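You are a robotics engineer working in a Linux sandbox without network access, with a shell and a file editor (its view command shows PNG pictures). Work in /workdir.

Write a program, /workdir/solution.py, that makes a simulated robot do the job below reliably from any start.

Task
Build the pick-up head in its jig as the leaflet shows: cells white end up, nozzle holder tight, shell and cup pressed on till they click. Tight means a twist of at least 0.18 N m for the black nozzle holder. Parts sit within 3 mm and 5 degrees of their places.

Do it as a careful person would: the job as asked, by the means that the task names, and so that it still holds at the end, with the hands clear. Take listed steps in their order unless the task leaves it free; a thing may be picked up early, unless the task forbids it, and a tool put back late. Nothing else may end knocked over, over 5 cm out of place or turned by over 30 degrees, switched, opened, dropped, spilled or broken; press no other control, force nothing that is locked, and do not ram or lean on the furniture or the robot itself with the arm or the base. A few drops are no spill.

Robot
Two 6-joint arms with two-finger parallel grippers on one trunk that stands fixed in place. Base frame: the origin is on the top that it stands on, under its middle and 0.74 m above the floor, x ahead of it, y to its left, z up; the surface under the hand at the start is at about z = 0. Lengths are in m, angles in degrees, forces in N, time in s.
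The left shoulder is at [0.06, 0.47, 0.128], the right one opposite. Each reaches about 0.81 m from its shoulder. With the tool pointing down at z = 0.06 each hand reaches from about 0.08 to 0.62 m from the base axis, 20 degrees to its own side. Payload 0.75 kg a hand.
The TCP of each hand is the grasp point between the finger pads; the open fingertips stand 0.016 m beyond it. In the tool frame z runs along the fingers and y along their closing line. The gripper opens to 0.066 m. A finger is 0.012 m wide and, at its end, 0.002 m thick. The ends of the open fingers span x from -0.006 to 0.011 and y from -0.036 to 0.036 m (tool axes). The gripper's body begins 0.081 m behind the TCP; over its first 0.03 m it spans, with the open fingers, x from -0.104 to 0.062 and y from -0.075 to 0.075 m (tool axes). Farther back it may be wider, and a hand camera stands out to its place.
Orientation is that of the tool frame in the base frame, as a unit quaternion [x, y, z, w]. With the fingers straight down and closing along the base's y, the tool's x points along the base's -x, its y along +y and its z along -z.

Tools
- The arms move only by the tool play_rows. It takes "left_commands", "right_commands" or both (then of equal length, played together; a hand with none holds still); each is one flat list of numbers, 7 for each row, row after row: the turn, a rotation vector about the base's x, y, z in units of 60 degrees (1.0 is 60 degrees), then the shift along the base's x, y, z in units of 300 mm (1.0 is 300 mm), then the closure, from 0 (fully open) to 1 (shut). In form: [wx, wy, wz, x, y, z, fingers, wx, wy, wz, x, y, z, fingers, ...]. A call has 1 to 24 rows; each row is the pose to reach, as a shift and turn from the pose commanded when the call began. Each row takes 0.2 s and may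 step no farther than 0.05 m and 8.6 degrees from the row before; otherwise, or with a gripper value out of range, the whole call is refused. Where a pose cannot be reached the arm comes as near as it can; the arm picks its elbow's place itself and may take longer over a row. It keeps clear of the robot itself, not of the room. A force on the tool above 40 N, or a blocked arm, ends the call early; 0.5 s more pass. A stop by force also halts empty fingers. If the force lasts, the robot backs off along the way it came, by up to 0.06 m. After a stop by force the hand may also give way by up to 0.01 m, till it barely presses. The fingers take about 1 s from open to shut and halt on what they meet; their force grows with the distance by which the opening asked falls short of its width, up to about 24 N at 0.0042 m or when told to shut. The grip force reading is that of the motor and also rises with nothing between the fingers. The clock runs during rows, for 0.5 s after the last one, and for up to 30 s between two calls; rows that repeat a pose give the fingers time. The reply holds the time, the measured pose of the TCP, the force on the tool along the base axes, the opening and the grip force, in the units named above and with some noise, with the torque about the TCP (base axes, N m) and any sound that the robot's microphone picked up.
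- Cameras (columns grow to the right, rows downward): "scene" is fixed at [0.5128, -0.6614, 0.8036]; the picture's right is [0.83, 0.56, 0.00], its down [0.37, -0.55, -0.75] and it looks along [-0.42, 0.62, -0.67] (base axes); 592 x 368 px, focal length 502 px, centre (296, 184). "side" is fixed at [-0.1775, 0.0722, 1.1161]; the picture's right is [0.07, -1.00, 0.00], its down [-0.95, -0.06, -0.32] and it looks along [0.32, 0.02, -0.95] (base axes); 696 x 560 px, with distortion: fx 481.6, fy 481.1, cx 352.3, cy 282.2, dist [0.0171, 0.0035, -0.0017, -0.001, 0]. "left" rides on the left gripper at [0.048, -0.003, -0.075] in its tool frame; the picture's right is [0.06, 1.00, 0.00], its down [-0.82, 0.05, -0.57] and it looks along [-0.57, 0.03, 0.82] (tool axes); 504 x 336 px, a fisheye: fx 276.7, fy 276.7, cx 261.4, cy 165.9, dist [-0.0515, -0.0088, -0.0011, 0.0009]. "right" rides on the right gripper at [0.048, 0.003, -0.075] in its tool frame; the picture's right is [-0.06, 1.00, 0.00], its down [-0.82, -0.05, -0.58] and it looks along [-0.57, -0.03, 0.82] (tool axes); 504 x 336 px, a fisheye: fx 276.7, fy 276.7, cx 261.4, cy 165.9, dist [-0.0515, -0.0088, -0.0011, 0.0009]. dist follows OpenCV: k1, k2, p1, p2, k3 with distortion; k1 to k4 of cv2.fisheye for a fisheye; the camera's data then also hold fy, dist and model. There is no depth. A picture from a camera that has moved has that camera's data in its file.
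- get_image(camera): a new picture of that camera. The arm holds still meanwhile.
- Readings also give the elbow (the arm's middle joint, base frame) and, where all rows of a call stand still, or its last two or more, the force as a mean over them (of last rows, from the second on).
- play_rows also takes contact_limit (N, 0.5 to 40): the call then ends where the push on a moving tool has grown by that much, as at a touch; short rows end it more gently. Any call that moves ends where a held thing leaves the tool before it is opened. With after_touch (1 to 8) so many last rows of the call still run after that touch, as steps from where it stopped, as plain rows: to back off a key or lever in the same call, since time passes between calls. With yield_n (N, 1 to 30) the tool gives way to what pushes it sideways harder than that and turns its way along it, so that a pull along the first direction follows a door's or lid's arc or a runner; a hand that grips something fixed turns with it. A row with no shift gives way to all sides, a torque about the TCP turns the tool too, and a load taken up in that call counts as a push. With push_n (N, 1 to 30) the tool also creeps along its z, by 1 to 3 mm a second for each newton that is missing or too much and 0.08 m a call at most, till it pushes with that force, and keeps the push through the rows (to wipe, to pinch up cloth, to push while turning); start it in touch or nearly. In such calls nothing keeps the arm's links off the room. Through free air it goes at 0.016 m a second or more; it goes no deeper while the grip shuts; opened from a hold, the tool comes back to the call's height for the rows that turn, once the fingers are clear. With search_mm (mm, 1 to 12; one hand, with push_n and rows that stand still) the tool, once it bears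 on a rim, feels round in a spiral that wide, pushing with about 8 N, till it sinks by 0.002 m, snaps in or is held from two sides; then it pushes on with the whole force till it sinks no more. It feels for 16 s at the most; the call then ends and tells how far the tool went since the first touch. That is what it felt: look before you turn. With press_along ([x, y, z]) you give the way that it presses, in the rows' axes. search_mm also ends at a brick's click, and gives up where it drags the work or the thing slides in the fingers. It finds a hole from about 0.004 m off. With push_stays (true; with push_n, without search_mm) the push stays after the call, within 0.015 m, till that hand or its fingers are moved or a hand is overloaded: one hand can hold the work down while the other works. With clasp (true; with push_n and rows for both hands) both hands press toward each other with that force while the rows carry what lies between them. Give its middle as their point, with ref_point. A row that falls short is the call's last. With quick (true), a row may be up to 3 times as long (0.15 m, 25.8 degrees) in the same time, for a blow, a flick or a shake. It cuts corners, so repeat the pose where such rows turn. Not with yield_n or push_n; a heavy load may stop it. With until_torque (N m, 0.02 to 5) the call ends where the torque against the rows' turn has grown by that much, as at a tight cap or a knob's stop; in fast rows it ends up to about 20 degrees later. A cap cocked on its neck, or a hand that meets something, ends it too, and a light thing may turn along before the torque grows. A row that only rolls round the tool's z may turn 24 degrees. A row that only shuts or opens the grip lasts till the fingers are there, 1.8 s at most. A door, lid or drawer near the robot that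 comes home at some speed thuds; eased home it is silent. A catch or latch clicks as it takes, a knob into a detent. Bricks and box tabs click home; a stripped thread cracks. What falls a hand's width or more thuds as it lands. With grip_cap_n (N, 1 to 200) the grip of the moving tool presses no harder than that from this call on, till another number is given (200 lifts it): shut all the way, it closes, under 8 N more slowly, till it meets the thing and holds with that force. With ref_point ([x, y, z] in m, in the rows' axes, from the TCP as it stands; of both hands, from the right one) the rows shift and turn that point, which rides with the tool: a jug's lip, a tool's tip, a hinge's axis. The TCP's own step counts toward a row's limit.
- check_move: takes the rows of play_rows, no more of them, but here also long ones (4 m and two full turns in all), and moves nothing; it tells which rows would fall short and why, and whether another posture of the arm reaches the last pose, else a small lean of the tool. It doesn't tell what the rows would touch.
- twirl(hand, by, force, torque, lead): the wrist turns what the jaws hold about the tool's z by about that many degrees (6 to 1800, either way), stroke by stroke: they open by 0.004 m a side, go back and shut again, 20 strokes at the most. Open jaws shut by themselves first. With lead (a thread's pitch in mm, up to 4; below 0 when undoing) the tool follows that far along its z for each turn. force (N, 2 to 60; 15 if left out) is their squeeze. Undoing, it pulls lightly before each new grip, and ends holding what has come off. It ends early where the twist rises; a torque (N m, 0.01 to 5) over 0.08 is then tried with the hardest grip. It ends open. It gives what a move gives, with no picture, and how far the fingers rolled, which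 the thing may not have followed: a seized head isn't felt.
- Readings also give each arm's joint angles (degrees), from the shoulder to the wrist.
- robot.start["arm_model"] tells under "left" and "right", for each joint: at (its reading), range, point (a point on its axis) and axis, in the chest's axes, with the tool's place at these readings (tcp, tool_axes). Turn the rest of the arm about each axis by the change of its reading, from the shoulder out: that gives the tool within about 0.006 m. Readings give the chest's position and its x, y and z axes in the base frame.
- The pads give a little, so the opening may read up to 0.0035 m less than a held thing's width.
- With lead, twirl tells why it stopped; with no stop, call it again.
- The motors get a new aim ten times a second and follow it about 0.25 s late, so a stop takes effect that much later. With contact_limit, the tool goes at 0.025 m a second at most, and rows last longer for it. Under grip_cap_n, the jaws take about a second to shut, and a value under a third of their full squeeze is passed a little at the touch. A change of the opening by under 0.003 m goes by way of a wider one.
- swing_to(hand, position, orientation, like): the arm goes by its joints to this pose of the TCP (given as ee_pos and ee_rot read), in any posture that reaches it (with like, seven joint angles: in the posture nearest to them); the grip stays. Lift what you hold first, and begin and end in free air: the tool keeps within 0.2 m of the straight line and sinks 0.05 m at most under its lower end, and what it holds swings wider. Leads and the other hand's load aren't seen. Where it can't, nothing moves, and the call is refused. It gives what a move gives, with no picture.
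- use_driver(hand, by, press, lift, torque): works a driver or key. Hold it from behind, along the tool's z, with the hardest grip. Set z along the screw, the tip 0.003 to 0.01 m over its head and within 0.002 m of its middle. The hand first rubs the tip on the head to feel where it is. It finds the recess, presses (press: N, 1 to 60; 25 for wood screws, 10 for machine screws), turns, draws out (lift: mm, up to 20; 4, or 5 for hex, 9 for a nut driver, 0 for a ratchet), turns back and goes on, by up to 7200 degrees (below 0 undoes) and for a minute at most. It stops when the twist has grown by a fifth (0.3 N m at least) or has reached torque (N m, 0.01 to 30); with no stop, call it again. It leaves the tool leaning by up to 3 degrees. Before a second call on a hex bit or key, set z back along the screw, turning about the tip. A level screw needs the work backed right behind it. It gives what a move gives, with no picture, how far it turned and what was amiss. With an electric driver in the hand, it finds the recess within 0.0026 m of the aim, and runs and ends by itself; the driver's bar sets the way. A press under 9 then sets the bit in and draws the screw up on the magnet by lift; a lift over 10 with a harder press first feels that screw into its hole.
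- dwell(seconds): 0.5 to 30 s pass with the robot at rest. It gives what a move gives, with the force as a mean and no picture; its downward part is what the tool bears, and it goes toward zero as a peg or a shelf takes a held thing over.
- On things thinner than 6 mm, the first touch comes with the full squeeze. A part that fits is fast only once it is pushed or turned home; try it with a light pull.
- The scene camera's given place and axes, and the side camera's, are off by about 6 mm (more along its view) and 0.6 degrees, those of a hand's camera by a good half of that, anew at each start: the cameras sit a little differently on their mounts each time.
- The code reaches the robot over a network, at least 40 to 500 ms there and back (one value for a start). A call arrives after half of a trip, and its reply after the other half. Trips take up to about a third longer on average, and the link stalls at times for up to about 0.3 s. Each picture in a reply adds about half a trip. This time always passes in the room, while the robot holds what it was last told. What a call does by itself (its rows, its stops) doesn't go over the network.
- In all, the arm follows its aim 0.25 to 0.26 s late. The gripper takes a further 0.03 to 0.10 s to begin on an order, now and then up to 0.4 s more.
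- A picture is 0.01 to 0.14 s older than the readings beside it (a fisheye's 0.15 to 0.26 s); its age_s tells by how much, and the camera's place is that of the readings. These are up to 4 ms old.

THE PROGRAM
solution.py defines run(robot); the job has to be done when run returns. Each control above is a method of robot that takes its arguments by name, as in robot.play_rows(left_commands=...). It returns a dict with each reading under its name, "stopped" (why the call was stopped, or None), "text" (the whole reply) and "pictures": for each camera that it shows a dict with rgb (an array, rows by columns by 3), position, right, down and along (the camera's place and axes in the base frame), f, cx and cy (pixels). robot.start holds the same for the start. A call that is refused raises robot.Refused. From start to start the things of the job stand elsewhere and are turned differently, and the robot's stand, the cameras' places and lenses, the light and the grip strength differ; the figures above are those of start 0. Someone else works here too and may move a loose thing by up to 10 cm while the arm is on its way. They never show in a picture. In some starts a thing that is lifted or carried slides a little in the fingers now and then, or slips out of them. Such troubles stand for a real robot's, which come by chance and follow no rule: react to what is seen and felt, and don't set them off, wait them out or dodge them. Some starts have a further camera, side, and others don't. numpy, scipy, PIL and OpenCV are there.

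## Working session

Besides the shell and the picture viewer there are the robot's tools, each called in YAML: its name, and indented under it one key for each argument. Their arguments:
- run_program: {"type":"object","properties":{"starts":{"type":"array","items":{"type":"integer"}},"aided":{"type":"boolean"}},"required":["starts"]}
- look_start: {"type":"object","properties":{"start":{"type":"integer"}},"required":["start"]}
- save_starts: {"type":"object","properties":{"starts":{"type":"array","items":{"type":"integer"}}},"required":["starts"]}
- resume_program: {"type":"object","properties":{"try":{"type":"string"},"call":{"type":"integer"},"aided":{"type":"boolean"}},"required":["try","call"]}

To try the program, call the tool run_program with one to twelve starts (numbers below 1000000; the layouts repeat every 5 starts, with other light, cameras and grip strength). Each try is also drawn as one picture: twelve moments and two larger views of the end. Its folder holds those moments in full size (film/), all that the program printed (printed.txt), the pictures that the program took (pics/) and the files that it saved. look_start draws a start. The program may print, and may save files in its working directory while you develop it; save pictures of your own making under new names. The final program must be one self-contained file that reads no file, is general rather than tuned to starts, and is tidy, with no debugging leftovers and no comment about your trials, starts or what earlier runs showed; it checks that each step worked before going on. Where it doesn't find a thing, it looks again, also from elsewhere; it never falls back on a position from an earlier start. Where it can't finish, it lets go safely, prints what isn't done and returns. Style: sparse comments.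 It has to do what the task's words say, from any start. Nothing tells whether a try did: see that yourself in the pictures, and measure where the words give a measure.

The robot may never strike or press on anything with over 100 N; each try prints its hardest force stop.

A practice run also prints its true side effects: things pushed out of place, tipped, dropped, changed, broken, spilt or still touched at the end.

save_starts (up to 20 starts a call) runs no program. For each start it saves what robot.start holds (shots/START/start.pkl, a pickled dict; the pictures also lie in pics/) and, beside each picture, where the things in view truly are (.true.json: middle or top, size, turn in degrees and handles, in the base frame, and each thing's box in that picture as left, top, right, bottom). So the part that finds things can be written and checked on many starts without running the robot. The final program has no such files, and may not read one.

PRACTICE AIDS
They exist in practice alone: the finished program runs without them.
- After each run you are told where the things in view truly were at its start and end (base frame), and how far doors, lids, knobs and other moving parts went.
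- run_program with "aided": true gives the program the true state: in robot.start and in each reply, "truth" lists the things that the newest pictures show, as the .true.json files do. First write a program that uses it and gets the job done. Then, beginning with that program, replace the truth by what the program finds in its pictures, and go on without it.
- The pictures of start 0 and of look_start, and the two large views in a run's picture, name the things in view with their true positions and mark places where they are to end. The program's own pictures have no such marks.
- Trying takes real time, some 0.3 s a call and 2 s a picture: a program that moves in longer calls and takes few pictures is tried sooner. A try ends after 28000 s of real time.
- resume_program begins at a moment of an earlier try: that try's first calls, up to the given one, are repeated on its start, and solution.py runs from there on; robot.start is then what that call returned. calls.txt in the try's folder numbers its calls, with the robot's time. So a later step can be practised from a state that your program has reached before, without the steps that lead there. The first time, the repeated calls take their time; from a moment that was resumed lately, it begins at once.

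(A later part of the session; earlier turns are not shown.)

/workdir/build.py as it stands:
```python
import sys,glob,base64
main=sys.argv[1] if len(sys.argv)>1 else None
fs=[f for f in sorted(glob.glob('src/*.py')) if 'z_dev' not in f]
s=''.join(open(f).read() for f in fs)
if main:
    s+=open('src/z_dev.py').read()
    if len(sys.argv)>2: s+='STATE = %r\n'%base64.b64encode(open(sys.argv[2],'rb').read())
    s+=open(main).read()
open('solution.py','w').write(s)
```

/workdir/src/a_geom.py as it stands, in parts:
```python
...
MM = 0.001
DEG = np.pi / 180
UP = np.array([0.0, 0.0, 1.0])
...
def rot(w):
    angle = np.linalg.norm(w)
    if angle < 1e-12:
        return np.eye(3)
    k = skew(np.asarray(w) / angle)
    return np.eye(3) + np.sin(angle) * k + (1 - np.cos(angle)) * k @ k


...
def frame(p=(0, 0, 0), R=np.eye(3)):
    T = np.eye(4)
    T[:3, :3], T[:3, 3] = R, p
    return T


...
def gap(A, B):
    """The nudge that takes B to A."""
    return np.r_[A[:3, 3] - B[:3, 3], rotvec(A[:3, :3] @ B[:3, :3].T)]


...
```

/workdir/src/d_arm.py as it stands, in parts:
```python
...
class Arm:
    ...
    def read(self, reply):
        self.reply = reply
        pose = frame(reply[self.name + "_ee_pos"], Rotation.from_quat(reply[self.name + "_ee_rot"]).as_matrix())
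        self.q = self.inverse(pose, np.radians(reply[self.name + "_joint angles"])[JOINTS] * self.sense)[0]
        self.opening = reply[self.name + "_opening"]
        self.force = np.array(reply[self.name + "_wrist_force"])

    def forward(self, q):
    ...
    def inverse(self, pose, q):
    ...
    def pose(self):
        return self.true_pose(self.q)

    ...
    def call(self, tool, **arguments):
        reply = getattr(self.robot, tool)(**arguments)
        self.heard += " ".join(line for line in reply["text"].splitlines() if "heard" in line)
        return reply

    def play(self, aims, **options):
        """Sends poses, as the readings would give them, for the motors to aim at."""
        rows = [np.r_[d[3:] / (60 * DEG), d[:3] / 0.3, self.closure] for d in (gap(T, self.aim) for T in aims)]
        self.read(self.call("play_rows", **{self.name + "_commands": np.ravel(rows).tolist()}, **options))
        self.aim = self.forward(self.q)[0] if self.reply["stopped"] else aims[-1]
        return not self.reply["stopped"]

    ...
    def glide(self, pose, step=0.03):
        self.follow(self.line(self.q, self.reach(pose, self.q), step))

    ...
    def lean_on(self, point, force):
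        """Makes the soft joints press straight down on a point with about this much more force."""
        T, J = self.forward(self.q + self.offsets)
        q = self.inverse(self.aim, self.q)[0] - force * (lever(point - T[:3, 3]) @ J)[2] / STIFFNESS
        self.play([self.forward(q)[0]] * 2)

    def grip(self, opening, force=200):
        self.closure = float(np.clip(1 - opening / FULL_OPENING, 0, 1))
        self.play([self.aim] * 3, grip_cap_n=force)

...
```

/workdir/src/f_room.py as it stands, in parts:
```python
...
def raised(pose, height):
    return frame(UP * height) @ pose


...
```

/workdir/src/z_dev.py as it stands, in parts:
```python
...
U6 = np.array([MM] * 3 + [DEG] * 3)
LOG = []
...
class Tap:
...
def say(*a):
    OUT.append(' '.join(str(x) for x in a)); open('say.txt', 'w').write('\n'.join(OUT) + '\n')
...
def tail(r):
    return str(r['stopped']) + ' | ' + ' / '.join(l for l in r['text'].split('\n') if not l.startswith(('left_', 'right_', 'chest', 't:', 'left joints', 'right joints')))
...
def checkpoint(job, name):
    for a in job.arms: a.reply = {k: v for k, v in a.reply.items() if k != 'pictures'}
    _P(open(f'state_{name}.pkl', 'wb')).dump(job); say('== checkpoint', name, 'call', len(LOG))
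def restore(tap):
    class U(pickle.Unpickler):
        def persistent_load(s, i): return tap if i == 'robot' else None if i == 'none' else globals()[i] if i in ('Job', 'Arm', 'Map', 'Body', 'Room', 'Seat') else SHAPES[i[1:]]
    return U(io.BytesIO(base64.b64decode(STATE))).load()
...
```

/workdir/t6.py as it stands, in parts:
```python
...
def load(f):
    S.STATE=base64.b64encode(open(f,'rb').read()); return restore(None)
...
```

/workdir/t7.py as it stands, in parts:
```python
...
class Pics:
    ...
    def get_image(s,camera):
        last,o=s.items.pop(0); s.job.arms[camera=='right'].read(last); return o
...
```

resume_program:
  try: "024_start0"
  call: 308
  aided: true

```text
start 0: the program ran to its end; ended at 665 s after 68 calls; force stops 0; side effects: ph nozzle is still touched; picture: runs/025_start0/film.png
truly, at the start (base frame, m): purple cell middle [0.015, 0.256, 0.029], turned 103.0 degrees; purple cell middle [0.026, 0.212, 0.029], turned 103.0 degrees; small air pump middle [0.036, 0.168, 0.03], turned 103.0 degrees; yellow filter middle [0.046, 0.124, 0.016], turned 103.0 degrees; green seal ring middle [0.171, -0.023, 0.015], turned 82.0 degrees; white shell middle [0.164, 0.212, 0.035], turned -95.0 degrees; black nozzle holder middle [0.117, -0.131, 0.026], turned 128.0 degrees; red suction cup middle [0.211, -0.146, 0.009], turned 115.0 degrees; leaflet middle [0.439, -0.53, 0.133], turned -90.0 degrees; white sample box right lid wing middle [0.201, -0.499, 0.002], turned to 0.0 degrees (shut 90.0, open 0.0); white sample box right back ear middle [0.212, -0.6, 0.002], turned to 0.0 degrees (shut 90.0, open 0.0); white sample box right side middle [0.212, -0.702, 0.002], turned to -0.0 degrees (shut 90.0, open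 0.0); white sample box lid middle [0.1, -0.502, 0.002], turned to -0.0 degrees (shut 90.0, open 0.0); white sample box lid flap middle [0.1, -0.41, 0.002], turned to 0.0 degrees (shut 90.0, open 0.0); white sample box back wall middle [0.1, -0.599, 0.002], turned to -0.0 degrees (shut 90.0, open 0.0); grey end plate middle [0.14, 0.09, 0.018], turned -90.0 degrees
truly, at the end (base frame, m): green seal ring middle [0.14, 0.089, 0.079], turned 69.0 degrees; white shell middle [0.14, 0.09, 0.055], turned -87.0 degrees; black nozzle holder middle [0.14, 0.089, 0.107], turned 138.0 degrees; red suction cup middle [0.211, -0.146, 0.009], turned 115.0 degrees; grey end plate middle [0.14, 0.09, 0.018], turned -89.0 degrees; seal rest middle [0.166, -0.023, 0.008], turned -98.0 degrees; parts block middle [0.031, 0.193, 0.007], turned -77.0 degrees; leaflet middle [0.439, -0.53, 0.133], turned -90.0 degrees; leaflet middle [0.425, -0.046, 0.133], turned -83.0 degrees; white sample box right lid wing middle [0.201, -0.499, 0.002], turned to 0.0 degrees (shut 90.0, open 0.0); white sample box lid flap middle [0.1, -0.41, 0.002], turned to 0.0 degrees (shut 90.0, open 0.0); white sample box lid middle [0.1, -0.502, 0.002], turned to -0.0 degrees (shut 90.0, open 0.0); white sample box right back ear middle [0.212, -0.6, 0.002], turned to 0.0 degrees (shut 90.0, open 0.0); white sample box back wall middle [0.1, -0.599, 0.002], turned to -0.0 degrees (shut 90.0, open 0.0); white sample box right side middle [0.212, -0.702, 0.002], turned to -0.0 degrees (shut 90.0, open 0.0)
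truly, parts that move: white sample box right lid wing turns from 90 (shut) to 0 (open) degrees: 0 at the start, 0 to 0 on the way, 0 at the end; white sample box right back ear turns from 90 (shut) to 0 (open) degrees: 0 at the start, 0 to 0 on the way, 0 at the end; white sample box right side turns from 90 (shut) to 0 (open) degrees: -0 at the start, -0 to -0 on the way, -0 at the end; white sample box lid turns from 90 (shut) to 0 (open) degrees: -0 at the start, -0 to -0 on the way, -0 at the end; white sample box lid flap turns from 90 (shut) to 0 (open) degrees: 0 at the start, 0 to 0 on the way, 0 at the end; white sample box back wall turns from 90 (shut) to 0 (open) degrees: -0 at the start, -0 to -0 on the way, -0 at the end
```

```bash
cd /workdir && grep -v sink runs/025_start0/say.txt | cut -c1-700; ls runs/025_start0
```

```text
 look1 c2 [ 0.07  0.4   0.11 -0.06  0.05 -0.04] rack:0.86 jig:0.83 shel:0.79 filt:0.80 nozz:0.93 cup:0.96 
  merits [0.78 0.71 0.68 0.   0.   0.   0.37 0.   0.41 0.46 0.41 0.46 0.18 0.   0.42]
 result [-0.16 -0.22  0.41  0.3  -0.02  0.  ] [([0.14, 0.091, 0.079], 0)]
pick nozzle holder left 0.75 lean 11.999999999999986 yaw 270.09561430188785
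 look2 c4 [-0.87 -0.47 -0.29 -0.03  0.09  0.07] nozz:0.95 cup:0.98 
 look3 c6 [ 0.04 -0.27 -0.02  0.07 -0.02 -0.05] nozz:0.87 cup:0.96 
 look4 c17 [-0.36  0.17 -0.24  0.05 -0.01 -0.02] nozz:0.92 cup:0.91 
 held 0.0318 23.9 [ 5.29  0.   22.69] [-12.01  -0.  ]
 lifted 0.0318 [-0.28  1.19 39.52  1.21  0.17 -0.09]
 look5 c24 [ 0.32 -0.1   0.08 -0.02 -0.08 -0.03] nozz:0.95 cup:0.94 held [ 4.93  0.09 22.51] [-11.08  -0.28]
insert nozzle holder 0.0
 look6 c26 [ 0.55 -0.04  0.74 -0.13 -0.03  0.05] nozz:0.95 jig:0.93 shel:0.83 seal:0.70 filt:0.59 cup:1.00 held [ 4.95  0.12 22.41] [-10.89  -0.34]
 look7 c28 [-0.08  0.27 -0.17  0.05  0.03 -0.01] nozz:0.94 jig:0.92 shel:0.79 seal:0.88 cup:1.00 held [ 5.01  0.11 22.33] [-10.89  -0.33]
 look8 c32 [ 0.11  0.47 -0.43 -0.07 -0.02 -0.03] nozz:0.92 rack:0.73 jig:0.93 shel:0.81 seal:0.95 cup:1.00 held [ 5.03  0.11 22.29] [-10.86  -0.32]
  step [ 0.18 -0.15  3.8 ] [ 0.4 -1.4  3. ] None | 
  step [ 0.23 -0.56  2.11] [ 0.  -0.7  1.7] None | 
  step [ 0.11 -0.35  1.71] [ 0.6 -0.6  3.1] None | 
  step [ 0.44 -0.16  0.71] [ 1.  -0.5  2.8] None | 
  step [-0.3   0.6  -0.63] [ 0.2 -0.6  1.8] None | 
  step [ 0.19  0.37 -2.33] [ 0.2 -1.1  1.7] None | 
  step [-0.01  0.07 -2.83] [ 1.2 -0.1  6.2] None | 
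True
[([0.14, 0.09, 0.111], 0)]
 look10 c48 [ 0.51 -0.1   0.2  -0.03 -0.06  0.09] rack:0.98 jig:0.95 shel:0.52 seal:0.60 filt:0.00 
  merits [0.68 0.75 0.77 0.75]
 result [-0.08  0.14  5.18  0.17  0.01  0.  ] [([0.14, 0.09, 0.111], 0)]
upright 0.005621805087017315 280.2165156800386
 look11 c50 [-0.36 -0.21 -0.3   0.01  0.11 -0.02] rack:1.00 jig:0.93 shel:0.91 nozz:0.85 seal:0.83 cup:0.96 
 look12 c57 [-0.02  0.04 -0.31  0.02  0.13 -0.05] rack:0.98 jig:0.89 shel:0.84 nozz:0.91 seal:0.93 cup:1.00 
== checkpoint twirl call 60
twirl 586.4 [147.13  85.09 114.61] [78.36 11.57 98.22 -4.05 73.89 -1.59] 0.0658 [-1.   2.2 -0.7] None | fingers rolled: 360.0 / strokes: 4
[{'name': 'white shell', 'centre': [0.14, 0.09, 0.055], 'size': [0.046, 0.046, 0.07], 'yaw': -90.0, 'tilt': 0, 'foot_top_z': [0.02, 0.09]}, {'name': 'black nozzle holder', 'centre': [0.14, 0.09, 0.11], 'size': [0.033, 0.033, 0.051], 'yaw': 143.0, 'tilt': 0, 'foot_top_z': [0.084, 0.135]}]
twirl 622.0 [147.46  84.93 114.98] [78.45 11.95 97.63 -4.31 74.68 -0.56] 0.0655 [0.2 0.4 0.9] None | fingers rolled: 360.0 / strokes: 4
[{'name': 'white shell', 'centre': [0.14, 0.09, 0.055], 'size': [0.046, 0.046, 0.07], 'yaw': -91.0, 'tilt': 0, 'foot_top_z': [0.02, 0.09]}, {'name': 'black nozzle holder', 'centre': [0.14, 0.09, 0.108], 'size': [0.033, 0.033, 0.051], 'yaw': 147.0, 'tilt': 0, 'foot_top_z': [0.083, 0.134]}]
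twirl 651.8 [146.89  83.66 112.92] [  78.68   11.95   98.03   -4.54   73.74 -126.23] 0.0488 [ 1.  -4.7  1. ] None | fingers rolled: 360.0 / strokes: 4
[{'name': 'white shell', 'centre': [0.14, 0.09, 0.055], 'size': [0.046, 0.046, 0.07], 'yaw': -91.0, 'tilt': 0, 'foot_top_z': [0.02, 0.09]}, {'name': 'black nozzle holder', 'centre': [0.14, 0.09, 0.107], 'size': [0.033, 0.033, 0.051], 'yaw': 151.0, 'tilt': 0, 'foot_top_z': [0.081, 0.132]}]
twirl 664.9 [147.63  84.11 112.74] [78.43 12.04 97.94 -4.25 73.97 35.09] 0.0323 [0.4 0.8 0.5] it has come off its thread and is still held | fingers rolled: 17.0 / strokes: 1 / stopped: it has come off its thread and is still held
[{'name': 'white shell', 'centre': [0.14, 0.09, 0.055], 'size': [0.046, 0.046, 0.07], 'yaw': -87.0, 'tilt': 0, 'foot_top_z': [0.02, 0.091]}, {'name': 'black nozzle holder', 'centre': [0.14, 0.089, 0.107], 'size': [0.033, 0.033, 0.051], 'yaw': 138.0, 'tilt': 0, 'foot_top_z': [0.081, 0.133]}]
calls.txt
film
film.png
i002.jpg
i048.jpg
log.pkl
o001.jpg
o002.jpg
o003.jpg
o004.jpg
o005.jpg
o006.jpg
o007.jpg
o008.jpg
o010.jpg
o011.jpg
o012.jpg
pics
printed.txt
say.txt
solution.py
state_twirl.pkl
```

View /workdir/runs/025_start0/film.png

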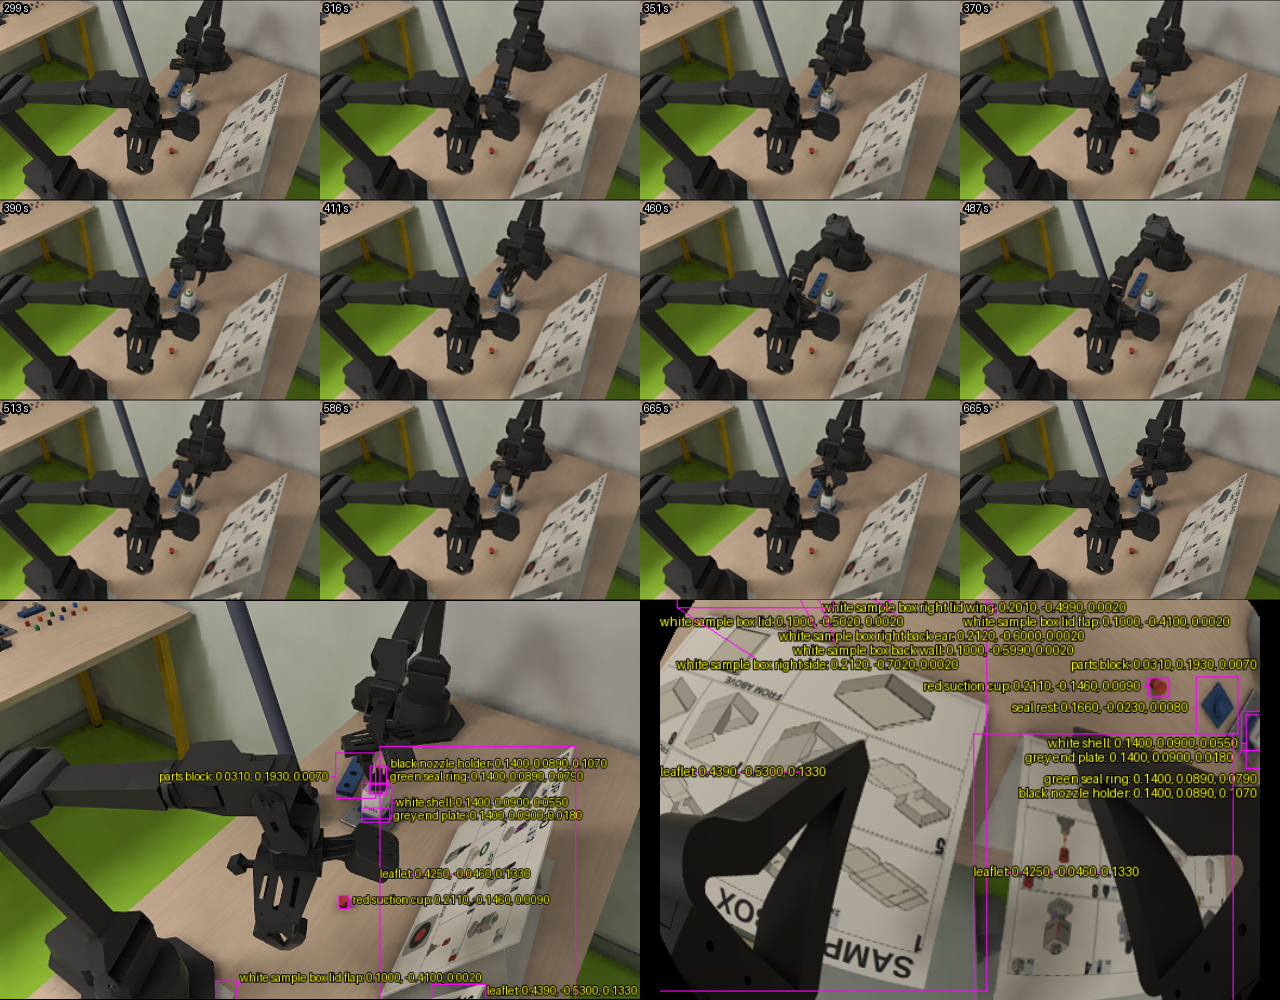

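```bash
cd /workdir && python3 -c "
import pickle
s,L=pickle.load(open('runs/025_start0/log.pkl','rb'))
for i,(n,k,o) in enumerate(L[58:],58):
    if n=='twirl' or i==59: print(i,n,k if n=='twirl' else '');print('\n'.join(l for l in o['text'].split('\n') if not l.startswith(('right','chest'))));print([x for x in o.keys() if not x.startswith(('left','right'))])
"; tail -12 runs/025_start0/calls.txt | cut -c1-300; ls runs/025_start0/pics | tail; cat runs/025_start0/printed.txt
```

```text
59 play_rows 
t: 536.1
left_ee_pos: [0.1506, 0.0951, 0.104]
left_ee_rot: [0.661, 0.749, 0.042, -0.005]
left_wrist_force: [0.3, -2.0, 2.5]
left_wrist_torque: [0.1, 0.01, 0.0]
left_opening: 0.0475
left_grip_force: 0.1
left_joint angles: [78.2, 11.2, 0.0, 99.8, -3.7, 72.4, -3.5]
left_elbow: [0.0842, 0.3557, 0.411]
left joints allow a turn about the tool's z of: [170.0, -170.0]
['stopped', 'text', 't', 'chest position', 'chest axes', 'truth', 'pictures']
60 twirl {'hand': 'left', 'by': 360, 'lead': 2.0, 'torque': 0.25}
t: 586.4
left_ee_pos: [0.1516, 0.0925, 0.1095]
left_ee_rot: [0.65, 0.759, 0.046, -0.004]
left_wrist_force: [-1.0, 2.2, -0.7]
left_mean force: [-0.51, 2.47, -0.02]
left_wrist_torque: [-0.19, 0.06, 0.03]
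left_opening: 0.0658
left_grip_force: 0.0
left_joint angles: [78.4, 11.6, 0.0, 98.3, -4.1, 73.9, -1.5]
left_elbow: [0.0841, 0.3539, 0.4099]
fingers rolled: 360.0
strokes: 4
['stopped', 'text', 't', 'chest position', 'chest axes', 'fingers rolled', 'strokes', 'truth', 'pictures']
62 twirl {'hand': 'left', 'by': 360, 'lead': 2.0, 'torque': 0.25}
t: 622.0
left_ee_pos: [0.152, 0.0923, 0.11]
left_ee_rot: [0.644, 0.764, 0.051, -0.006]
left_wrist_force: [0.2, 0.4, 0.9]
left_mean force: [-0.12, 0.43, 0.56]
left_wrist_torque: [0.09, -0.02, -0.01]
left_opening: 0.0655
left_grip_force: 0.1
left_joint angles: [78.5, 12.0, 0.0, 97.6, -4.3, 74.7, -0.5]
left_elbow: [0.0841, 0.3519, 0.4088]
fingers rolled: 360.0
strokes: 4
['stopped', 'text', 't', 'chest position', 'chest axes', 'fingers rolled', 'strokes', 'truth', 'pictures']
64 twirl {'hand': 'left', 'by': 360, 'lead': 2.0, 'torque': 0.25}
t: 651.8
left_ee_pos: [0.1514, 0.091, 0.1079]
left_ee_rot: [0.973, -0.227, 0.021, -0.045]
left_wrist_force: [1.0, -4.7, 1.0]
left_mean force: [0.75, -4.32, 1.12]
left_wrist_torque: [0.16, 0.02, 0.0]
left_opening: 0.0488
left_grip_force: 0.0
left_joint angles: [78.6, 12.0, 0.0, 97.9, -4.5, 73.8, -126.3]
left_elbow: [0.0841, 0.3519, 0.4088]
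fingers rolled: 360.0
strokes: 4
['stopped', 'text', 't', 'chest position', 'chest axes', 'fingers rolled', 'strokes', 'truth', 'pictures']
66 twirl {'hand': 'left', 'by': 360, 'lead': 2.0, 'torque': 0.25}
t: 664.9
left_ee_pos: [0.1521, 0.0915, 0.1077]
left_ee_rot: [0.379, 0.924, 0.048, 0.011]
left_wrist_force: [0.4, 0.8, 0.5]
left_wrist_torque: [0.01, -0.09, -0.05]
left_opening: 0.0323
left_grip_force: 13.0
left_joint angles: [78.5, 12.0, 0.0, 97.9, -4.3, 74.0, 35.3]
left_elbow: [0.0841, 0.3519, 0.4088]
fingers rolled: 17.0
strokes: 1
stopped: it has come off its thread and is still held
['stopped', 'text', 't', 'chest position', 'chest axes', 'fingers rolled', 'strokes', 'truth', 'pictures']
365 531.9 s get_image
366 533.6 s play_rows
367 534.9 s play_rows
368 536.1 s play_rows
369 586.4 s twirl
370 586.5 s get_image
371 622.0 s twirl
372 622.2 s get_image
373 651.8 s twirl
374 652.0 s get_image
375 664.9 s twirl
376 665.2 s get_image
413_left.json
413_left.png
419_left.json
419_left.png
422_left.json
422_left.png
424_left.json
424_left.png
427_left.json
427_left.png
```

```bash
cd /workdir && cat > x_tq.py <<'EOF'
def run(robot):
    tap = Tap(robot)
    try:
        r = robot.start
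        def z(r): return Rotation.from_quat(r['left_ee_rot']).as_matrix()[:, 2]
        def roll(angles, closure, **k):
            return tap.play_rows(left_commands=np.ravel([np.r_[z(r) * a / 60, 0, 0, 0, closure] for a in angles]).tolist(), **k)
        def show(tag):
            say(tag, r['t'], 'q6', r['left_joint angles'][6], 'pos', np.array(r['left_ee_pos']) / MM, 'F', r['left_wrist_force'], 'T', r['left_wrist_torque'], 'open', r['left_opening'], r['left_grip_force'], tail(r))
        def tr():
            o = tap.get_image(camera='left')
            say('   ', [(t['name'][-6:], t['centre'], t['yaw'], t['tilt']) for t in o['truth'] if 'nozzle' in t['name'] or 'shell' in t['name']])
        r = roll(-np.arange(1, 10) * 20., 0.27); show('back')
        for k in range(4):
            r = roll([2, 2, 2], 0.27); show('free')
        r = roll([0, 0, 0], 1, grip_cap_n=200); show('grip'); tr()
        for k in range(45):
            r = roll([3, 3, 3], 1); show(k)
            if k % 4 == 3: tr()
    finally: pickle.dump((robot.start, LOG), open('log.pkl', 'wb'))
EOF
python3 build.py x_tq.py
```

```text
(no output)
```

resume_program:
  try: "025_start0"
  call: 374
  aided: true

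```text
start 0: the program ran to its end; ended at 723 s after 63 calls; force stops 0; side effects: ph nozzle is still touched; picture: runs/026_start0/film.png
truly, at the start (base frame, m): purple cell middle [0.015, 0.256, 0.029], turned 103.0 degrees; purple cell middle [0.026, 0.212, 0.029], turned 103.0 degrees; small air pump middle [0.036, 0.168, 0.03], turned 103.0 degrees; yellow filter middle [0.046, 0.124, 0.016], turned 103.0 degrees; green seal ring middle [0.171, -0.023, 0.015], turned 82.0 degrees; white shell middle [0.164, 0.212, 0.035], turned -95.0 degrees; black nozzle holder middle [0.117, -0.131, 0.026], turned 128.0 degrees; red suction cup middle [0.211, -0.146, 0.009], turned 115.0 degrees; leaflet middle [0.439, -0.53, 0.133], turned -90.0 degrees; white sample box right lid wing middle [0.201, -0.499, 0.002], turned to 0.0 degrees (shut 90.0, open 0.0); white sample box right back ear middle [0.212, -0.6, 0.002], turned to 0.0 degrees (shut 90.0, open 0.0); white sample box right side middle [0.212, -0.702, 0.002], turned to -0.0 degrees (shut 90.0, open 0.0); white sample box lid middle [0.1, -0.502, 0.002], turned to -0.0 degrees (shut 90.0, open 0.0); white sample box lid flap middle [0.1, -0.41, 0.002], turned to 0.0 degrees (shut 90.0, open 0.0); white sample box back wall middle [0.1, -0.599, 0.002], turned to -0.0 degrees (shut 90.0, open 0.0); grey end plate middle [0.14, 0.09, 0.018], turned -90.0 degrees
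truly, at the end (base frame, m): green seal ring middle [0.134, 0.083, 0.082], turned 65.0 degrees; white shell middle [0.136, 0.086, 0.059], turned -91.0 degrees; black nozzle holder middle [0.131, 0.081, 0.11], turned 119.0 degrees; red suction cup middle [0.211, -0.146, 0.009], turned 115.0 degrees; grey end plate middle [0.14, 0.09, 0.018], turned -90.0 degrees; seal rest middle [0.166, -0.023, 0.008], turned -98.0 degrees; parts block middle [0.031, 0.193, 0.007], turned -77.0 degrees; leaflet middle [0.439, -0.53, 0.133], turned -90.0 degrees; leaflet middle [0.425, -0.046, 0.133], turned -83.0 degrees; white sample box right lid wing middle [0.201, -0.499, 0.002], turned to 0.0 degrees (shut 90.0, open 0.0); white sample box lid flap middle [0.1, -0.41, 0.002], turned to 0.0 degrees (shut 90.0, open 0.0); white sample box lid middle [0.1, -0.502, 0.002], turned to -0.0 degrees (shut 90.0, open 0.0); white sample box right back ear middle [0.212, -0.6, 0.002], turned to 0.0 degrees (shut 90.0, open 0.0); white sample box back wall middle [0.1, -0.599, 0.002], turned to -0.0 degrees (shut 90.0, open 0.0); white sample box right side middle [0.212, -0.702, 0.002], turned to -0.0 degrees (shut 90.0, open 0.0)
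truly, parts that move: white sample box right lid wing turns from 90 (shut) to 0 (open) degrees: 0 at the start, 0 to 0 on the way, 0 at the end; white sample box right back ear turns from 90 (shut) to 0 (open) degrees: 0 at the start, 0 to 0 on the way, 0 at the end; white sample box right side turns from 90 (shut) to 0 (open) degrees: -0 at the start, -0 to -0 on the way, -0 at the end; white sample box lid turns from 90 (shut) to 0 (open) degrees: -0 at the start, -0 to -0 on the way, -0 at the end; white sample box lid flap turns from 90 (shut) to 0 (open) degrees: 0 at the start, 0 to 0 on the way, 0 at the end; white sample box back wall turns from 90 (shut) to 0 (open) degrees: -0 at the start, -0 to -0 on the way, -0 at the end
```

```bash
cd /workdir && cut -c1-220 runs/026_start0/say.txt
```

```text
back 654.6 q6 53.5 pos [151.5  93.4 109.1] F [-1.1, 6.3, -1.7] T [-0.15, -0.06, 0.0] open 0.0488 0.1 None | 
free 655.9 q6 51.9 pos [151.7  93.  108.7] F [0.9, 2.1, 0.3] T [0.12, 0.05, 0.03] open 0.0488 0.0 None | 
free 657.2 q6 49.8 pos [151.7  93.  108.7] F [-0.5, 1.4, 0.8] T [0.08, -0.05, -0.05] open 0.0488 0.1 None | 
free 658.5 q6 47.6 pos [150.8  92.9 108.5] F [0.0, 0.5, 0.6] T [0.08, 0.1, 0.02] open 0.0488 0.1 None | 
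free 659.9 q6 45.7 pos [150.8  92.7 108.5] F [-0.9, 4.7, -0.8] T [0.04, -0.01, 0.0] open 0.0488 0.1 None | 
grip 661.5 q6 45.6 pos [151.   92.6 108.6] F [-0.2, 3.8, -0.3] T [0.05, -0.05, -0.04] open 0.032 23.5 None | 
    [(' shell', [0.14, 0.09, 0.055], -91.0, 0), ('holder', [0.14, 0.09, 0.107], 151.0, 0)]
0 663.3 q6 42.9 pos [151.3  92.6 108.7] F [-1.1, 4.0, -0.4] T [-0.18, -0.1, 0.02] open 0.032 24.0 None | 
1 664.5 q6 40.3 pos [151.4  92.4 108.5] F [-0.6, 4.0, 0.9] T [-0.14, -0.08, 0.04] open 0.032 24.0 None | 
2 665.9 q6 37.0 pos [151.8  92.5 108.4] F [-0.2, -0.2, 1.3] T [0.15, -0.02, 0.07] open 0.032 24.2 None | 
3 667.1 q6 34.3 pos [151.8  92.5 108.5] F [-0.4, 4.1, -1.2] T [-0.07, -0.02, 0.14] open 0.032 24.1 None | 
    [(' shell', [0.14, 0.09, 0.055], -91.0, 1), ('holder', [0.141, 0.09, 0.107], 140.0, 1)]
4 668.6 q6 31.5 pos [152.2  92.5 108.5] F [-1.4, 2.7, 0.8] T [0.04, -0.16, 0.11] open 0.032 24.1 None | 
5 669.9 q6 28.9 pos [152.2  92.5 108.5] F [-1.7, 5.0, -0.4] T [-0.12, -0.07, 0.17] open 0.032 23.6 None | 
6 671.2 q6 25.8 pos [152.4  92.4 108.5] F [0.0, 0.7, 2.5] T [0.19, -0.01, 0.25] open 0.032 24.0 None | 
7 672.4 q6 23.1 pos [152.4  92.2 108.5] F [-1.4, 3.0, 0.3] T [-0.04, -0.04, 0.28] open 0.032 24.1 None | 
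    [(' shell', [0.141, 0.09, 0.056], -93.0, 1), ('holder', [0.142, 0.09, 0.107], 130.0, 1)]
8 673.9 q6 20.5 pos [152.5  92.  108.4] F [-0.2, 0.9, 0.9] T [0.04, 0.03, 0.28] open 0.032 24.2 None | heard: pop
9 675.2 q6 16.4 pos [152.6  91.7 108.5] F [0.3, -0.5, 3.1] T [0.13, -0.08, 0.15] open 0.0318 23.9 None | heard: snap
10 676.5 q6 13.5 pos [152.5  91.6 108.5] F [-0.2, 0.7, 0.1] T [0.0, 0.02, 0.17] open 0.0315 23.7 None | 
11 677.8 q6 11.4 pos [152.3  91.6 108.5] F [0.0, 1.8, 1.2] T [-0.03, -0.01, 0.29] open 0.0312 24.6 None | 
    [(' shell', [0.141, 0.09, 0.056], -93.0, 1), ('holder', [0.141, 0.089, 0.107], 128.0, 1)]
12 679.4 q6 8.4 pos [152.3  91.6 108.5] F [-0.8, 1.0, 0.7] T [-0.12, -0.06, 0.33] open 0.0312 23.8 None | 
13 680.7 q6 6.0 pos [152.3  91.6 108.4] F [0.4, -0.7, -0.2] T [-0.06, -0.04, 0.39] open 0.0312 23.6 None | 
14 682.0 q6 2.7 pos [152.5  91.9 108.4] F [0.0, -0.3, 0.0] T [-0.18, -0.1, 0.44] open 0.031 23.7 None | 
15 683.3 q6 0.5 pos [152.5  91.9 108.4] F [-0.2, -0.9, 1.4] T [-0.02, -0.01, 0.51] open 0.031 24.2 None | 
    [(' shell', [0.141, 0.09, 0.056], -93.0, 1), ('holder', [0.141, 0.09, 0.107], 120.0, 1)]
16 684.8 q6 -2.4 pos [152.5  92.  108.3] F [0.9, -2.8, 1.3] T [0.05, 0.04, 0.54] open 0.0312 23.8 None | heard: pop
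17 686.1 q6 -5.3 pos [152.5  92.1 108.4] F [-1.7, 0.7, 0.8] T [-0.14, -0.09, 0.57] open 0.0312 23.7 None | 
18 687.4 q6 -8.6 pos [152.1  92.5 108.5] F [-1.4, 1.6, 2.7] T [-0.08, -0.07, 0.51] open 0.0315 24.2 None | heard: snap
19 688.6 q6 -12.1 pos [152.2  92.8 108.7] F [-0.8, 2.5, 4.2] T [0.03, -0.04, 0.48] open 0.0318 23.8 None | 
    [(' shell', [0.141, 0.089, 0.056], -94.0, 1), ('holder', [0.142, 0.088, 0.107], 117.0, 1)]
20 690.2 q6 -15.5 pos [152.3  93.  108.8] F [-0.2, 1.1, 2.1] T [0.15, 0.05, 0.39] open 0.0318 24.8 None | heard: pop
21 691.5 q6 -19.8 pos [152.8  93.5 109. ] F [-0.9, 2.5, 4.4] T [0.03, -0.04, 0.21] open 0.0315 23.4 None | heard: snap
22 692.8 q6 -22.4 pos [153.   93.  109.2] F [0.2, 1.1, 6.8] T [0.2, -0.1, 0.29] open 0.0312 24.0 None | 
23 694.1 q6 -25.0 pos [153.2  93.  109.4] F [-1.1, 4.9, 4.1] T [0.01, -0.23, 0.33] open 0.031 24.1 None | 
    [(' shell', [0.141, 0.088, 0.057], -93.0, 3), ('holder', [0.142, 0.085, 0.108], 117.0, 3)]
24 695.6 q6 -28.4 pos [153.6  93.  109.5] F [-1.7, 3.4, 1.4] T [0.1, -0.13, 0.24] open 0.031 23.8 None | heard: pop
25 696.9 q6 -31.1 pos [153.7  93.1 109.7] F [-1.1, 4.2, 2.1] T [0.02, -0.2, 0.32] open 0.0307 24.0 None | heard: snap
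26 698.1 q6 -34.3 pos [153.7  93.  109.7] F [0.7, 1.6, 0.2] T [0.09, -0.14, 0.29] open 0.031 23.9 None | 
27 699.4 q6 -39.3 pos [153.7  92.7 109.6] F [0.1, -0.1, 4.0] T [0.24, 0.1, 0.03] open 0.0295 24.6 None | heard: pop
    [(' shell', [0.14, 0.086, 0.057], -89.0, 5), ('holder', [0.14, 0.082, 0.108], 120.0, 5)]
28 701.0 q6 -42.1 pos [153.8  92.9 109.7] F [0.3, 3.3, 2.2] T [0.22, 0.05, 0.09] open 0.0295 23.5 None | 
29 702.2 q6 -45.2 pos [154.8  93.  109.7] F [0.3, 0.4, 1.9] T [0.17, 0.06, 0.07] open 0.0288 23.8 None | 
30 703.5 q6 -47.5 pos [155.1  92.9 109.7] F [0.8, 3.6, 1.8] T [-0.04, 0.01, 0.1] open 0.0285 23.6 None | 
31 704.8 q6 -50.4 pos [155.5  93.  109.9] F [1.0, 1.2, 4.5] T [0.17, -0.04, 0.22] open 0.0283 23.9 None | 
    [(' shell', [0.14, 0.086, 0.057], -93.0, 6), ('holder', [0.139, 0.081, 0.108], 117.0, 6)]
32 706.4 q6 -54.8 pos [156.5  93.1 110.1] F [1.8, 0.6, 5.1] T [0.17, 0.05, -0.02] open 0.025 24.1 None | 
33 707.7 q6 -57.2 pos [156.9  93.3 110.2] F [0.9, 1.2, 3.2] T [-0.1, 0.01, 0.04] open 0.0245 23.8 None | 
34 709.0 q6 -60.1 pos [157.2  93.4 110.1] F [1.5, -1.3, 5.0] T [0.1, -0.05, 0.06] open 0.024 24.1 None | 
35 710.2 q6 -63.1 pos [157.7  93.5 110.1] F [1.5, -0.3, 3.9] T [0.02, 0.02, 0.07] open 0.0232 24.0 None | 
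    [(' shell', [0.138, 0.085, 0.058], -91.0, 6), ('holder', [0.137, 0.08, 0.109], 119.0, 6)]
36 711.8 q6 -65.9 pos [158.   93.7 110.6] F [1.2, 3.3, 3.9] T [0.01, -0.03, 0.14] open 0.023 23.5 None | 
37 713.4 q6 -69.8 pos [160.4  94.  112.5] F [1.1, -0.6, 1.9] T [0.05, 0.04, 0.0] open 0.0 18.9 stopped in row 3 (left hand): the held thing left the tool; the commanded pose is now the measured one | stopped in row 3 (le
38 714.7 q6 -72.6 pos [160.4  94.2 112.5] F [0.6, 0.2, 1.6] T [0.09, 0.07, 0.02] open 0.0 19.0 None | 
39 715.9 q6 -75.6 pos [160.6  94.2 112.6] F [1.1, 0.6, 0.3] T [0.0, 0.02, -0.01] open 0.0 19.0 None | 
    [(' shell', [0.136, 0.085, 0.059], -90.0, 8), ('holder', [0.132, 0.079, 0.11], 119.0, 8)]
40 717.5 q6 -78.7 pos [160.6  94.3 112.6] F [1.7, -0.4, 1.3] T [0.01, 0.05, 0.03] open 0.0 18.9 None | 
41 718.7 q6 -81.6 pos [160.8  94.4 112.6] F [1.7, -0.8, 0.4] T [0.04, 0.03, -0.01] open 0.0 19.0 None | 
42 720.0 q6 -84.6 pos [160.7  94.7 113. ] F [1.1, -2.3, 0.5] T [0.15, 0.06, -0.01] open 0.0 18.6 None | 
43 721.3 q6 -88.0 pos [160.8  94.4 113. ] F [-0.3, 1.9, -0.4] T [-0.11, -0.09, -0.05] open 0.0 18.6 None | 
    [(' shell', [0.136, 0.086, 0.059], -90.0, 8), ('holder', [0.131, 0.08, 0.11], 119.0, 8)]
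44 722.8 q6 -91.1 pos [160.7  94.5 113. ] F [0.4, -1.0, 0.9] T [0.16, 0.06, 0.02] open 0.0 19.0 None | 
```

```bash
cd /workdir && cat > x_tq.py <<'EOF'
def run(robot):
    tap = Tap(robot)
    try:
        job = restore(tap); arm = job.arms[0]; part = job.holder
        def twist(): return -np.dot(arm.reply['left_wrist_torque'], arm.forward(arm.q)[0][:3, 2])
        def roll(angle, **k):
            n = int(abs(angle) / (8.3 * DEG)) + 1
            return arm.play([arm.aim @ frame(R=rot(UP * angle * min(i / n, 1))) for i in range(1, n + 2)], **k)
        def show(tag):
            r = arm.reply
            say(tag, r['t'], 'q6', r['left_joint angles'][6], 'off', gap(arm.pose, part.pose)[:5] / U6[:5], 'F', r['left_wrist_force'], 'T %.2f' % twist(), 'open', r['left_opening'], r['left_grip_force'], tail(r))
        def tr():
            o = tap.get_image(camera='left')
            say('   ', [(t['name'][-6:], t['centre'], t['yaw'], t['tilt']) for t in o['truth'] if 'nozzle' in t['name'] or 'shell' in t['name']])
        show('start')
        roll(-90 * DEG); show('back')
        for k in range(10):
            arm.grip(0, 3); show('grip')
            ok = roll(180 * DEG, until_torque=0.1); show('turn')
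            for _ in range(3): arm.play([arm.aim]); say('      %.2f' % twist())
            tr()
            if not ok: break
            arm.grip(0.044); roll(-180 * DEG); show('back')
        checkpoint(job, 'tight')
        arm.grip(0, 200); show('hard')
        arm.lean_on(arm.pose[:3, 3], 6); show('lean')
        for k in range(14):
            roll(2 * DEG); show(k)
            for _ in range(2): arm.play([arm.aim]); say('      %.2f' % twist(), tail(arm.reply))
            if k % 3 == 2: tr()
    finally: pickle.dump((robot.start, LOG), open('log.pkl', 'wb'))
EOF
python3 build.py x_tq.py runs/025_start0/state_twirl.pkl
```

```text
(no output)
```

resume_program:
  try: "025_start0"
  call: 368
  aided: true

```text
start 0: the program ran to its end; ended at 648 s after 79 calls; force stops 0; side effects: ph nozzle is still touched; picture: runs/027_start0/film.png
truly, at the start (base frame, m): purple cell middle [0.015, 0.256, 0.029], turned 103.0 degrees; purple cell middle [0.026, 0.212, 0.029], turned 103.0 degrees; small air pump middle [0.036, 0.168, 0.03], turned 103.0 degrees; yellow filter middle [0.046, 0.124, 0.016], turned 103.0 degrees; green seal ring middle [0.171, -0.023, 0.015], turned 82.0 degrees; white shell middle [0.164, 0.212, 0.035], turned -95.0 degrees; black nozzle holder middle [0.117, -0.131, 0.026], turned 128.0 degrees; red suction cup middle [0.211, -0.146, 0.009], turned 115.0 degrees; leaflet middle [0.439, -0.53, 0.133], turned -90.0 degrees; white sample box right lid wing middle [0.201, -0.499, 0.002], turned to 0.0 degrees (shut 90.0, open 0.0); white sample box right back ear middle [0.212, -0.6, 0.002], turned to 0.0 degrees (shut 90.0, open 0.0); white sample box right side middle [0.212, -0.702, 0.002], turned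 to -0.0 degrees (shut 90.0, open 0.0); white sample box lid middle [0.1, -0.502, 0.002], turned to -0.0 degrees (shut 90.0, open 0.0); white sample box lid flap middle [0.1, -0.41, 0.002], turned to 0.0 degrees (shut 90.0, open 0.0); white sample box back wall middle [0.1, -0.599, 0.002], turned to -0.0 degrees (shut 90.0, open 0.0); grey end plate middle [0.14, 0.09, 0.018], turned -90.0 degrees
truly, at the end (base frame, m): green seal ring middle [0.141, 0.091, 0.079], turned 65.0 degrees; white shell middle [0.14, 0.09, 0.055], turned -91.0 degrees; black nozzle holder middle [0.141, 0.09, 0.109], turned -105.0 degrees; red suction cup middle [0.211, -0.146, 0.009], turned 115.0 degrees; grey end plate middle [0.14, 0.09, 0.018], turned -91.0 degrees; seal rest middle [0.166, -0.023, 0.008], turned -98.0 degrees; parts block middle [0.031, 0.193, 0.007], turned -77.0 degrees; leaflet middle [0.439, -0.53, 0.133], turned -90.0 degrees; leaflet middle [0.425, -0.046, 0.133], turned -83.0 degrees; white sample box right lid wing middle [0.201, -0.499, 0.002], turned to 0.0 degrees (shut 90.0, open 0.0); white sample box lid flap middle [0.1, -0.41, 0.002], turned to 0.0 degrees (shut 90.0, open 0.0); white sample box lid middle [0.1, -0.502, 0.002], turned to -0.0 degrees (shut 90.0, open 0.0); white sample box right back ear middle [0.212, -0.6, 0.002], turned to 0.0 degrees (shut 90.0, open 0.0); white sample box back wall middle [0.1, -0.599, 0.002], turned to -0.0 degrees (shut 90.0, open 0.0); white sample box right side middle [0.212, -0.702, 0.002], turned to -0.0 degrees (shut 90.0, open 0.0)
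truly, parts that move: white sample box right lid wing turns from 90 (shut) to 0 (open) degrees: 0 at the start, 0 to 0 on the way, 0 at the end; white sample box right back ear turns from 90 (shut) to 0 (open) degrees: 0 at the start, 0 to 0 on the way, 0 at the end; white sample box right side turns from 90 (shut) to 0 (open) degrees: -0 at the start, -0 to -0 on the way, -0 at the end; white sample box lid turns from 90 (shut) to 0 (open) degrees: -0 at the start, -0 to -0 on the way, -0 at the end; white sample box lid flap turns from 90 (shut) to 0 (open) degrees: 0 at the start, 0 to 0 on the way, 0 at the end; white sample box back wall turns from 90 (shut) to 0 (open) degrees: -0 at the start, -0 to -0 on the way, -0 at the end
```

```bash
cd /workdir && cut -c1-260 runs/027_start0/say.txt | awk '/^      /{printf "%s", $0; next}{printf "\n%s", $0}' | sed 's/None |//g; s/  */ /g'
```

```text
start 536.1 q6 -3.5 off [ 0.33 -0.25 22.9 -102.22 -147.91] F [0.3, -2.0, 2.5] T -0.01 open 0.0475 0.1 
back 539.3 q6 87.5 off [ 0.53 3.82 20.47 -32.04 175.89] F [-1.2, 3.7, -1.2] T -0.01 open 0.0475 0.0 
grip 541.7 q6 87.5 off [ 0.53 3.32 20.68 -32.03 175.89] F [-0.9, 3.5, -0.2] T 0.05 open 0.0335 2.9 
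turn 548.1 q6 -93.8 off [ 0.08 2.75 19.77 -175.37 -32.89] F [-1.3, 3.6, 0.6] T 0.01 open 0.0328 3.4 0.01 -0.01 -0.01
 [(' shell', [0.139, 0.092, 0.057], -91.0, 3), ('holder', [0.139, 0.095, 0.112], -30.0, 3)]
back 557.8 q6 87.6 off [ -1.4 2.82 19.86 -31.69 176.05] F [-1.6, 6.6, -0.3] T -0.03 open 0.0437 0.0 
grip 560.3 q6 87.7 off [ -1.11 2.53 20.15 -32.02 175.88] F [-1.1, 1.9, -0.3] T 0.04 open 0.033 3.0 
turn 568.0 q6 -93.9 off [ 1.26 2.07 21.02 -175.17 -32.81] F [-0.1, 0.2, 0.4] T 0.01 open 0.0278 2.8 0.05 0.02 0.03
 [(' shell', [0.134, 0.091, 0.058], -90.0, 8), ('holder', [0.127, 0.092, 0.112], -177.0, 8)]
back 577.6 q6 87.6 off [ -0.59 3.21 19.86 -32.04 175.98] F [-0.2, 5.2, -2.0] T 0.01 open 0.0435 0.0 
grip 579.7 q6 87.6 off [ -0.58 2.61 20.39 -32.04 176. ] F [-1.0, 3.7, -0.2] T 0.01 open 0.033 4.7 
turn 586.2 q6 -93.7 off [ 1.39 2.57 20.16 -175.47 -33.09] F [-0.2, 3.7, 0.3] T 0.02 open 0.033 4.3 -0.02 0.02 -0.00
 [(' shell', [0.14, 0.092, 0.056], -91.0, 3), ('holder', [0.139, 0.094, 0.11], 5.0, 3)]
back 595.9 q6 87.5 off [ -0.46 3.5 18.99 -31.9 176.03] F [-1.4, 3.8, -0.6] T -0.01 open 0.044 0.1 
grip 598.0 q6 87.7 off [ -0.06 3.02 19.48 -32.05 175.89] F [-0.4, 2.9, 0.6] T -0.01 open 0.0335 2.9 
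turn 601.4 q6 -13.4 off [ 0.1 -0.44 18.37 -114.83 -138.05] F [0.4, -2.8, 1.2] T 0.03 open 0.032 1.9 stopped in row 14 (left hand): the held thing left the tool; the commanded pose is now the measured one | stopped in row 14 (left hand): the held thing l 0.02 -0.03 -0.04
 [(' shell', [0.14, 0.09, 0.055], -89.0, 0), ('holder', [0.14, 0.09, 0.109], -77.0, 0)]
== checkpoint tight call 31
hard 605.6 q6 -13.3 off [ 0.08 -0.32 18.35 -114.8 -138.22] F [0.3, -1.7, 1.7] T -0.05 open 0.031 22.5 
lean 606.7 q6 -13.1 off [ 0.08 -0.33 18.35 -114.43 -138.36] F [0.0, -1.1, 7.5] T -0.00 open 0.031 22.1 
0 607.8 q6 -14.5 off [ 0.2 -0.33 18.37 -116.32 -136.86] F [0.0, -0.2, 5.4] T 0.08 open 0.031 22.5 0.04 0.02 
1 610.7 q6 -16.8 off [ 0.42 -0.25 18.39 -118.9 -134.6 ] F [0.1, 0.6, 5.0] T 0.00 open 0.031 22.0 0.01 0.01 
2 613.5 q6 -18.7 off [ 0.52 -0.25 18.38 -121.05 -132.61] F [-0.7, 1.9, 5.0] T 0.01 open 0.031 22.2 0.06 0.05 
 [(' shell', [0.14, 0.09, 0.055], -90.0, 0), ('holder', [0.14, 0.09, 0.109], -83.0, 0)]
3 616.6 q6 -20.7 off [ 0.92 -0.15 18.38 -123.28 -130.51] F [0.7, 0.8, 6.1] T 0.01 open 0.031 22.3 0.01 0.01 
4 619.5 q6 -22.7 off [ 0.94 -0.26 18.4 -125.46 -128.36] F [0.6, -1.3, 4.4] T 0.01 open 0.031 22.1 0.00 0.00 
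5 622.4 q6 -24.7 off [ 0.93 -0.16 18.39 -127.71 -126.08] F [0.1, 0.0, 5.3] T 0.01 open 0.031 22.3 0.01 -0.05 
 [(' shell', [0.14, 0.09, 0.055], -91.0, 0), ('holder', [0.14, 0.09, 0.109], -89.0, 0)]
6 625.6 q6 -26.9 off [ 1.05 -0.17 18.41 -130.01 -123.67] F [0.1, -0.1, 5.4] T 0.03 open 0.031 22.6 0.07 0.04 
7 628.4 q6 -28.7 off [ 1.14 -0.06 18.5 -131.9 -121.75] F [0.8, -0.1, 4.1] T 0.05 open 0.031 22.3 0.05 0.03 
8 631.2 q6 -31.2 off [ 1.26 -0.18 18.51 -134.48 -118.7 ] F [0.4, 0.6, 3.5] T 0.04 open 0.031 22.0 0.06 0.04 
 [(' shell', [0.14, 0.09, 0.055], -91.0, 0), ('holder', [0.14, 0.09, 0.109], -95.0, 0)]
9 634.4 q6 -33.2 off [ 1.46 -0.27 18.51 -136.4 -116.61] F [0.0, 1.8, 3.6] T -0.00 open 0.031 22.0 0.02 0.01 
10 637.2 q6 -35.1 off [ 1.37 -0.48 18.43 -138.29 -114.29] F [0.7, -1.1, 6.1] T 0.05 open 0.031 22.0 0.03 0.05 
11 640.2 q6 -36.9 off [ 1.47 -0.47 18.42 -140.07 -112.21] F [0.2, -0.8, 4.6] T 0.07 open 0.031 22.0 0.02 0.04 
 [(' shell', [0.14, 0.09, 0.055], -91.0, 0), ('holder', [0.141, 0.09, 0.109], -101.0, 0)]
12 643.4 q6 -39.0 off [ 1.58 -0.49 18.44 -142.14 -109.53] F [0.3, -1.7, 3.7] T 0.05 open 0.031 22.4 0.01 0.04 
13 646.4 q6 -41.1 off [ 1.67 -0.48 18.43 -143.95 -107.07] F [-0.1, -0.1, 3.0] T 0.05 open 0.031 22.4 0.02 0.03 
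```

```bash
cd /workdir && cat > x_tq.py <<'EOF'
def run(robot):
    tap = Tap(robot)
    try:
        job = restore(tap); arm = job.arms[0]; part = job.holder
        def roll(angle, **k):
            n = int(abs(angle) / (8.3 * DEG)) + 1
            return arm.play([arm.aim @ frame(R=rot(UP * angle * min(i / n, 1))) for i in range(1, n + 2)], **k)
        def show(tag):
            r = arm.reply
            say(tag, 'q', arm.q / DEG, 'lag', (arm.q - arm.inverse(arm.aim, arm.q)[0]) / DEG, 'pos', (arm.forward(arm.q)[0] - arm.aim)[:3, 3] / MM, 'F', r['left_wrist_force'])
        def sweep():
            show('start')
            for a in (-45, -45, 45, 45, 45, 45, 45, -45, -45, -45, -45, -45, 180, -180, 90):
                roll(a * DEG); show(a)
        arm.glide(raised(arm.pose, 0.06), 0.008)
        sweep()
        T = arm.forward(arm.q)[0]
        arm.read(arm.call('swing_to', hand='left', position=T[:3, 3].tolist(), orientation=Rotation.from_matrix(T[:3, :3]).as_quat().tolist())); arm.aim = T
        say(tail(arm.reply))
        sweep()
    finally: pickle.dump((robot.start, LOG), open('log.pkl', 'wb'))
EOF
python3 build.py x_tq.py runs/025_start0/state_twirl.pkl
```

```text
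(no output)
```

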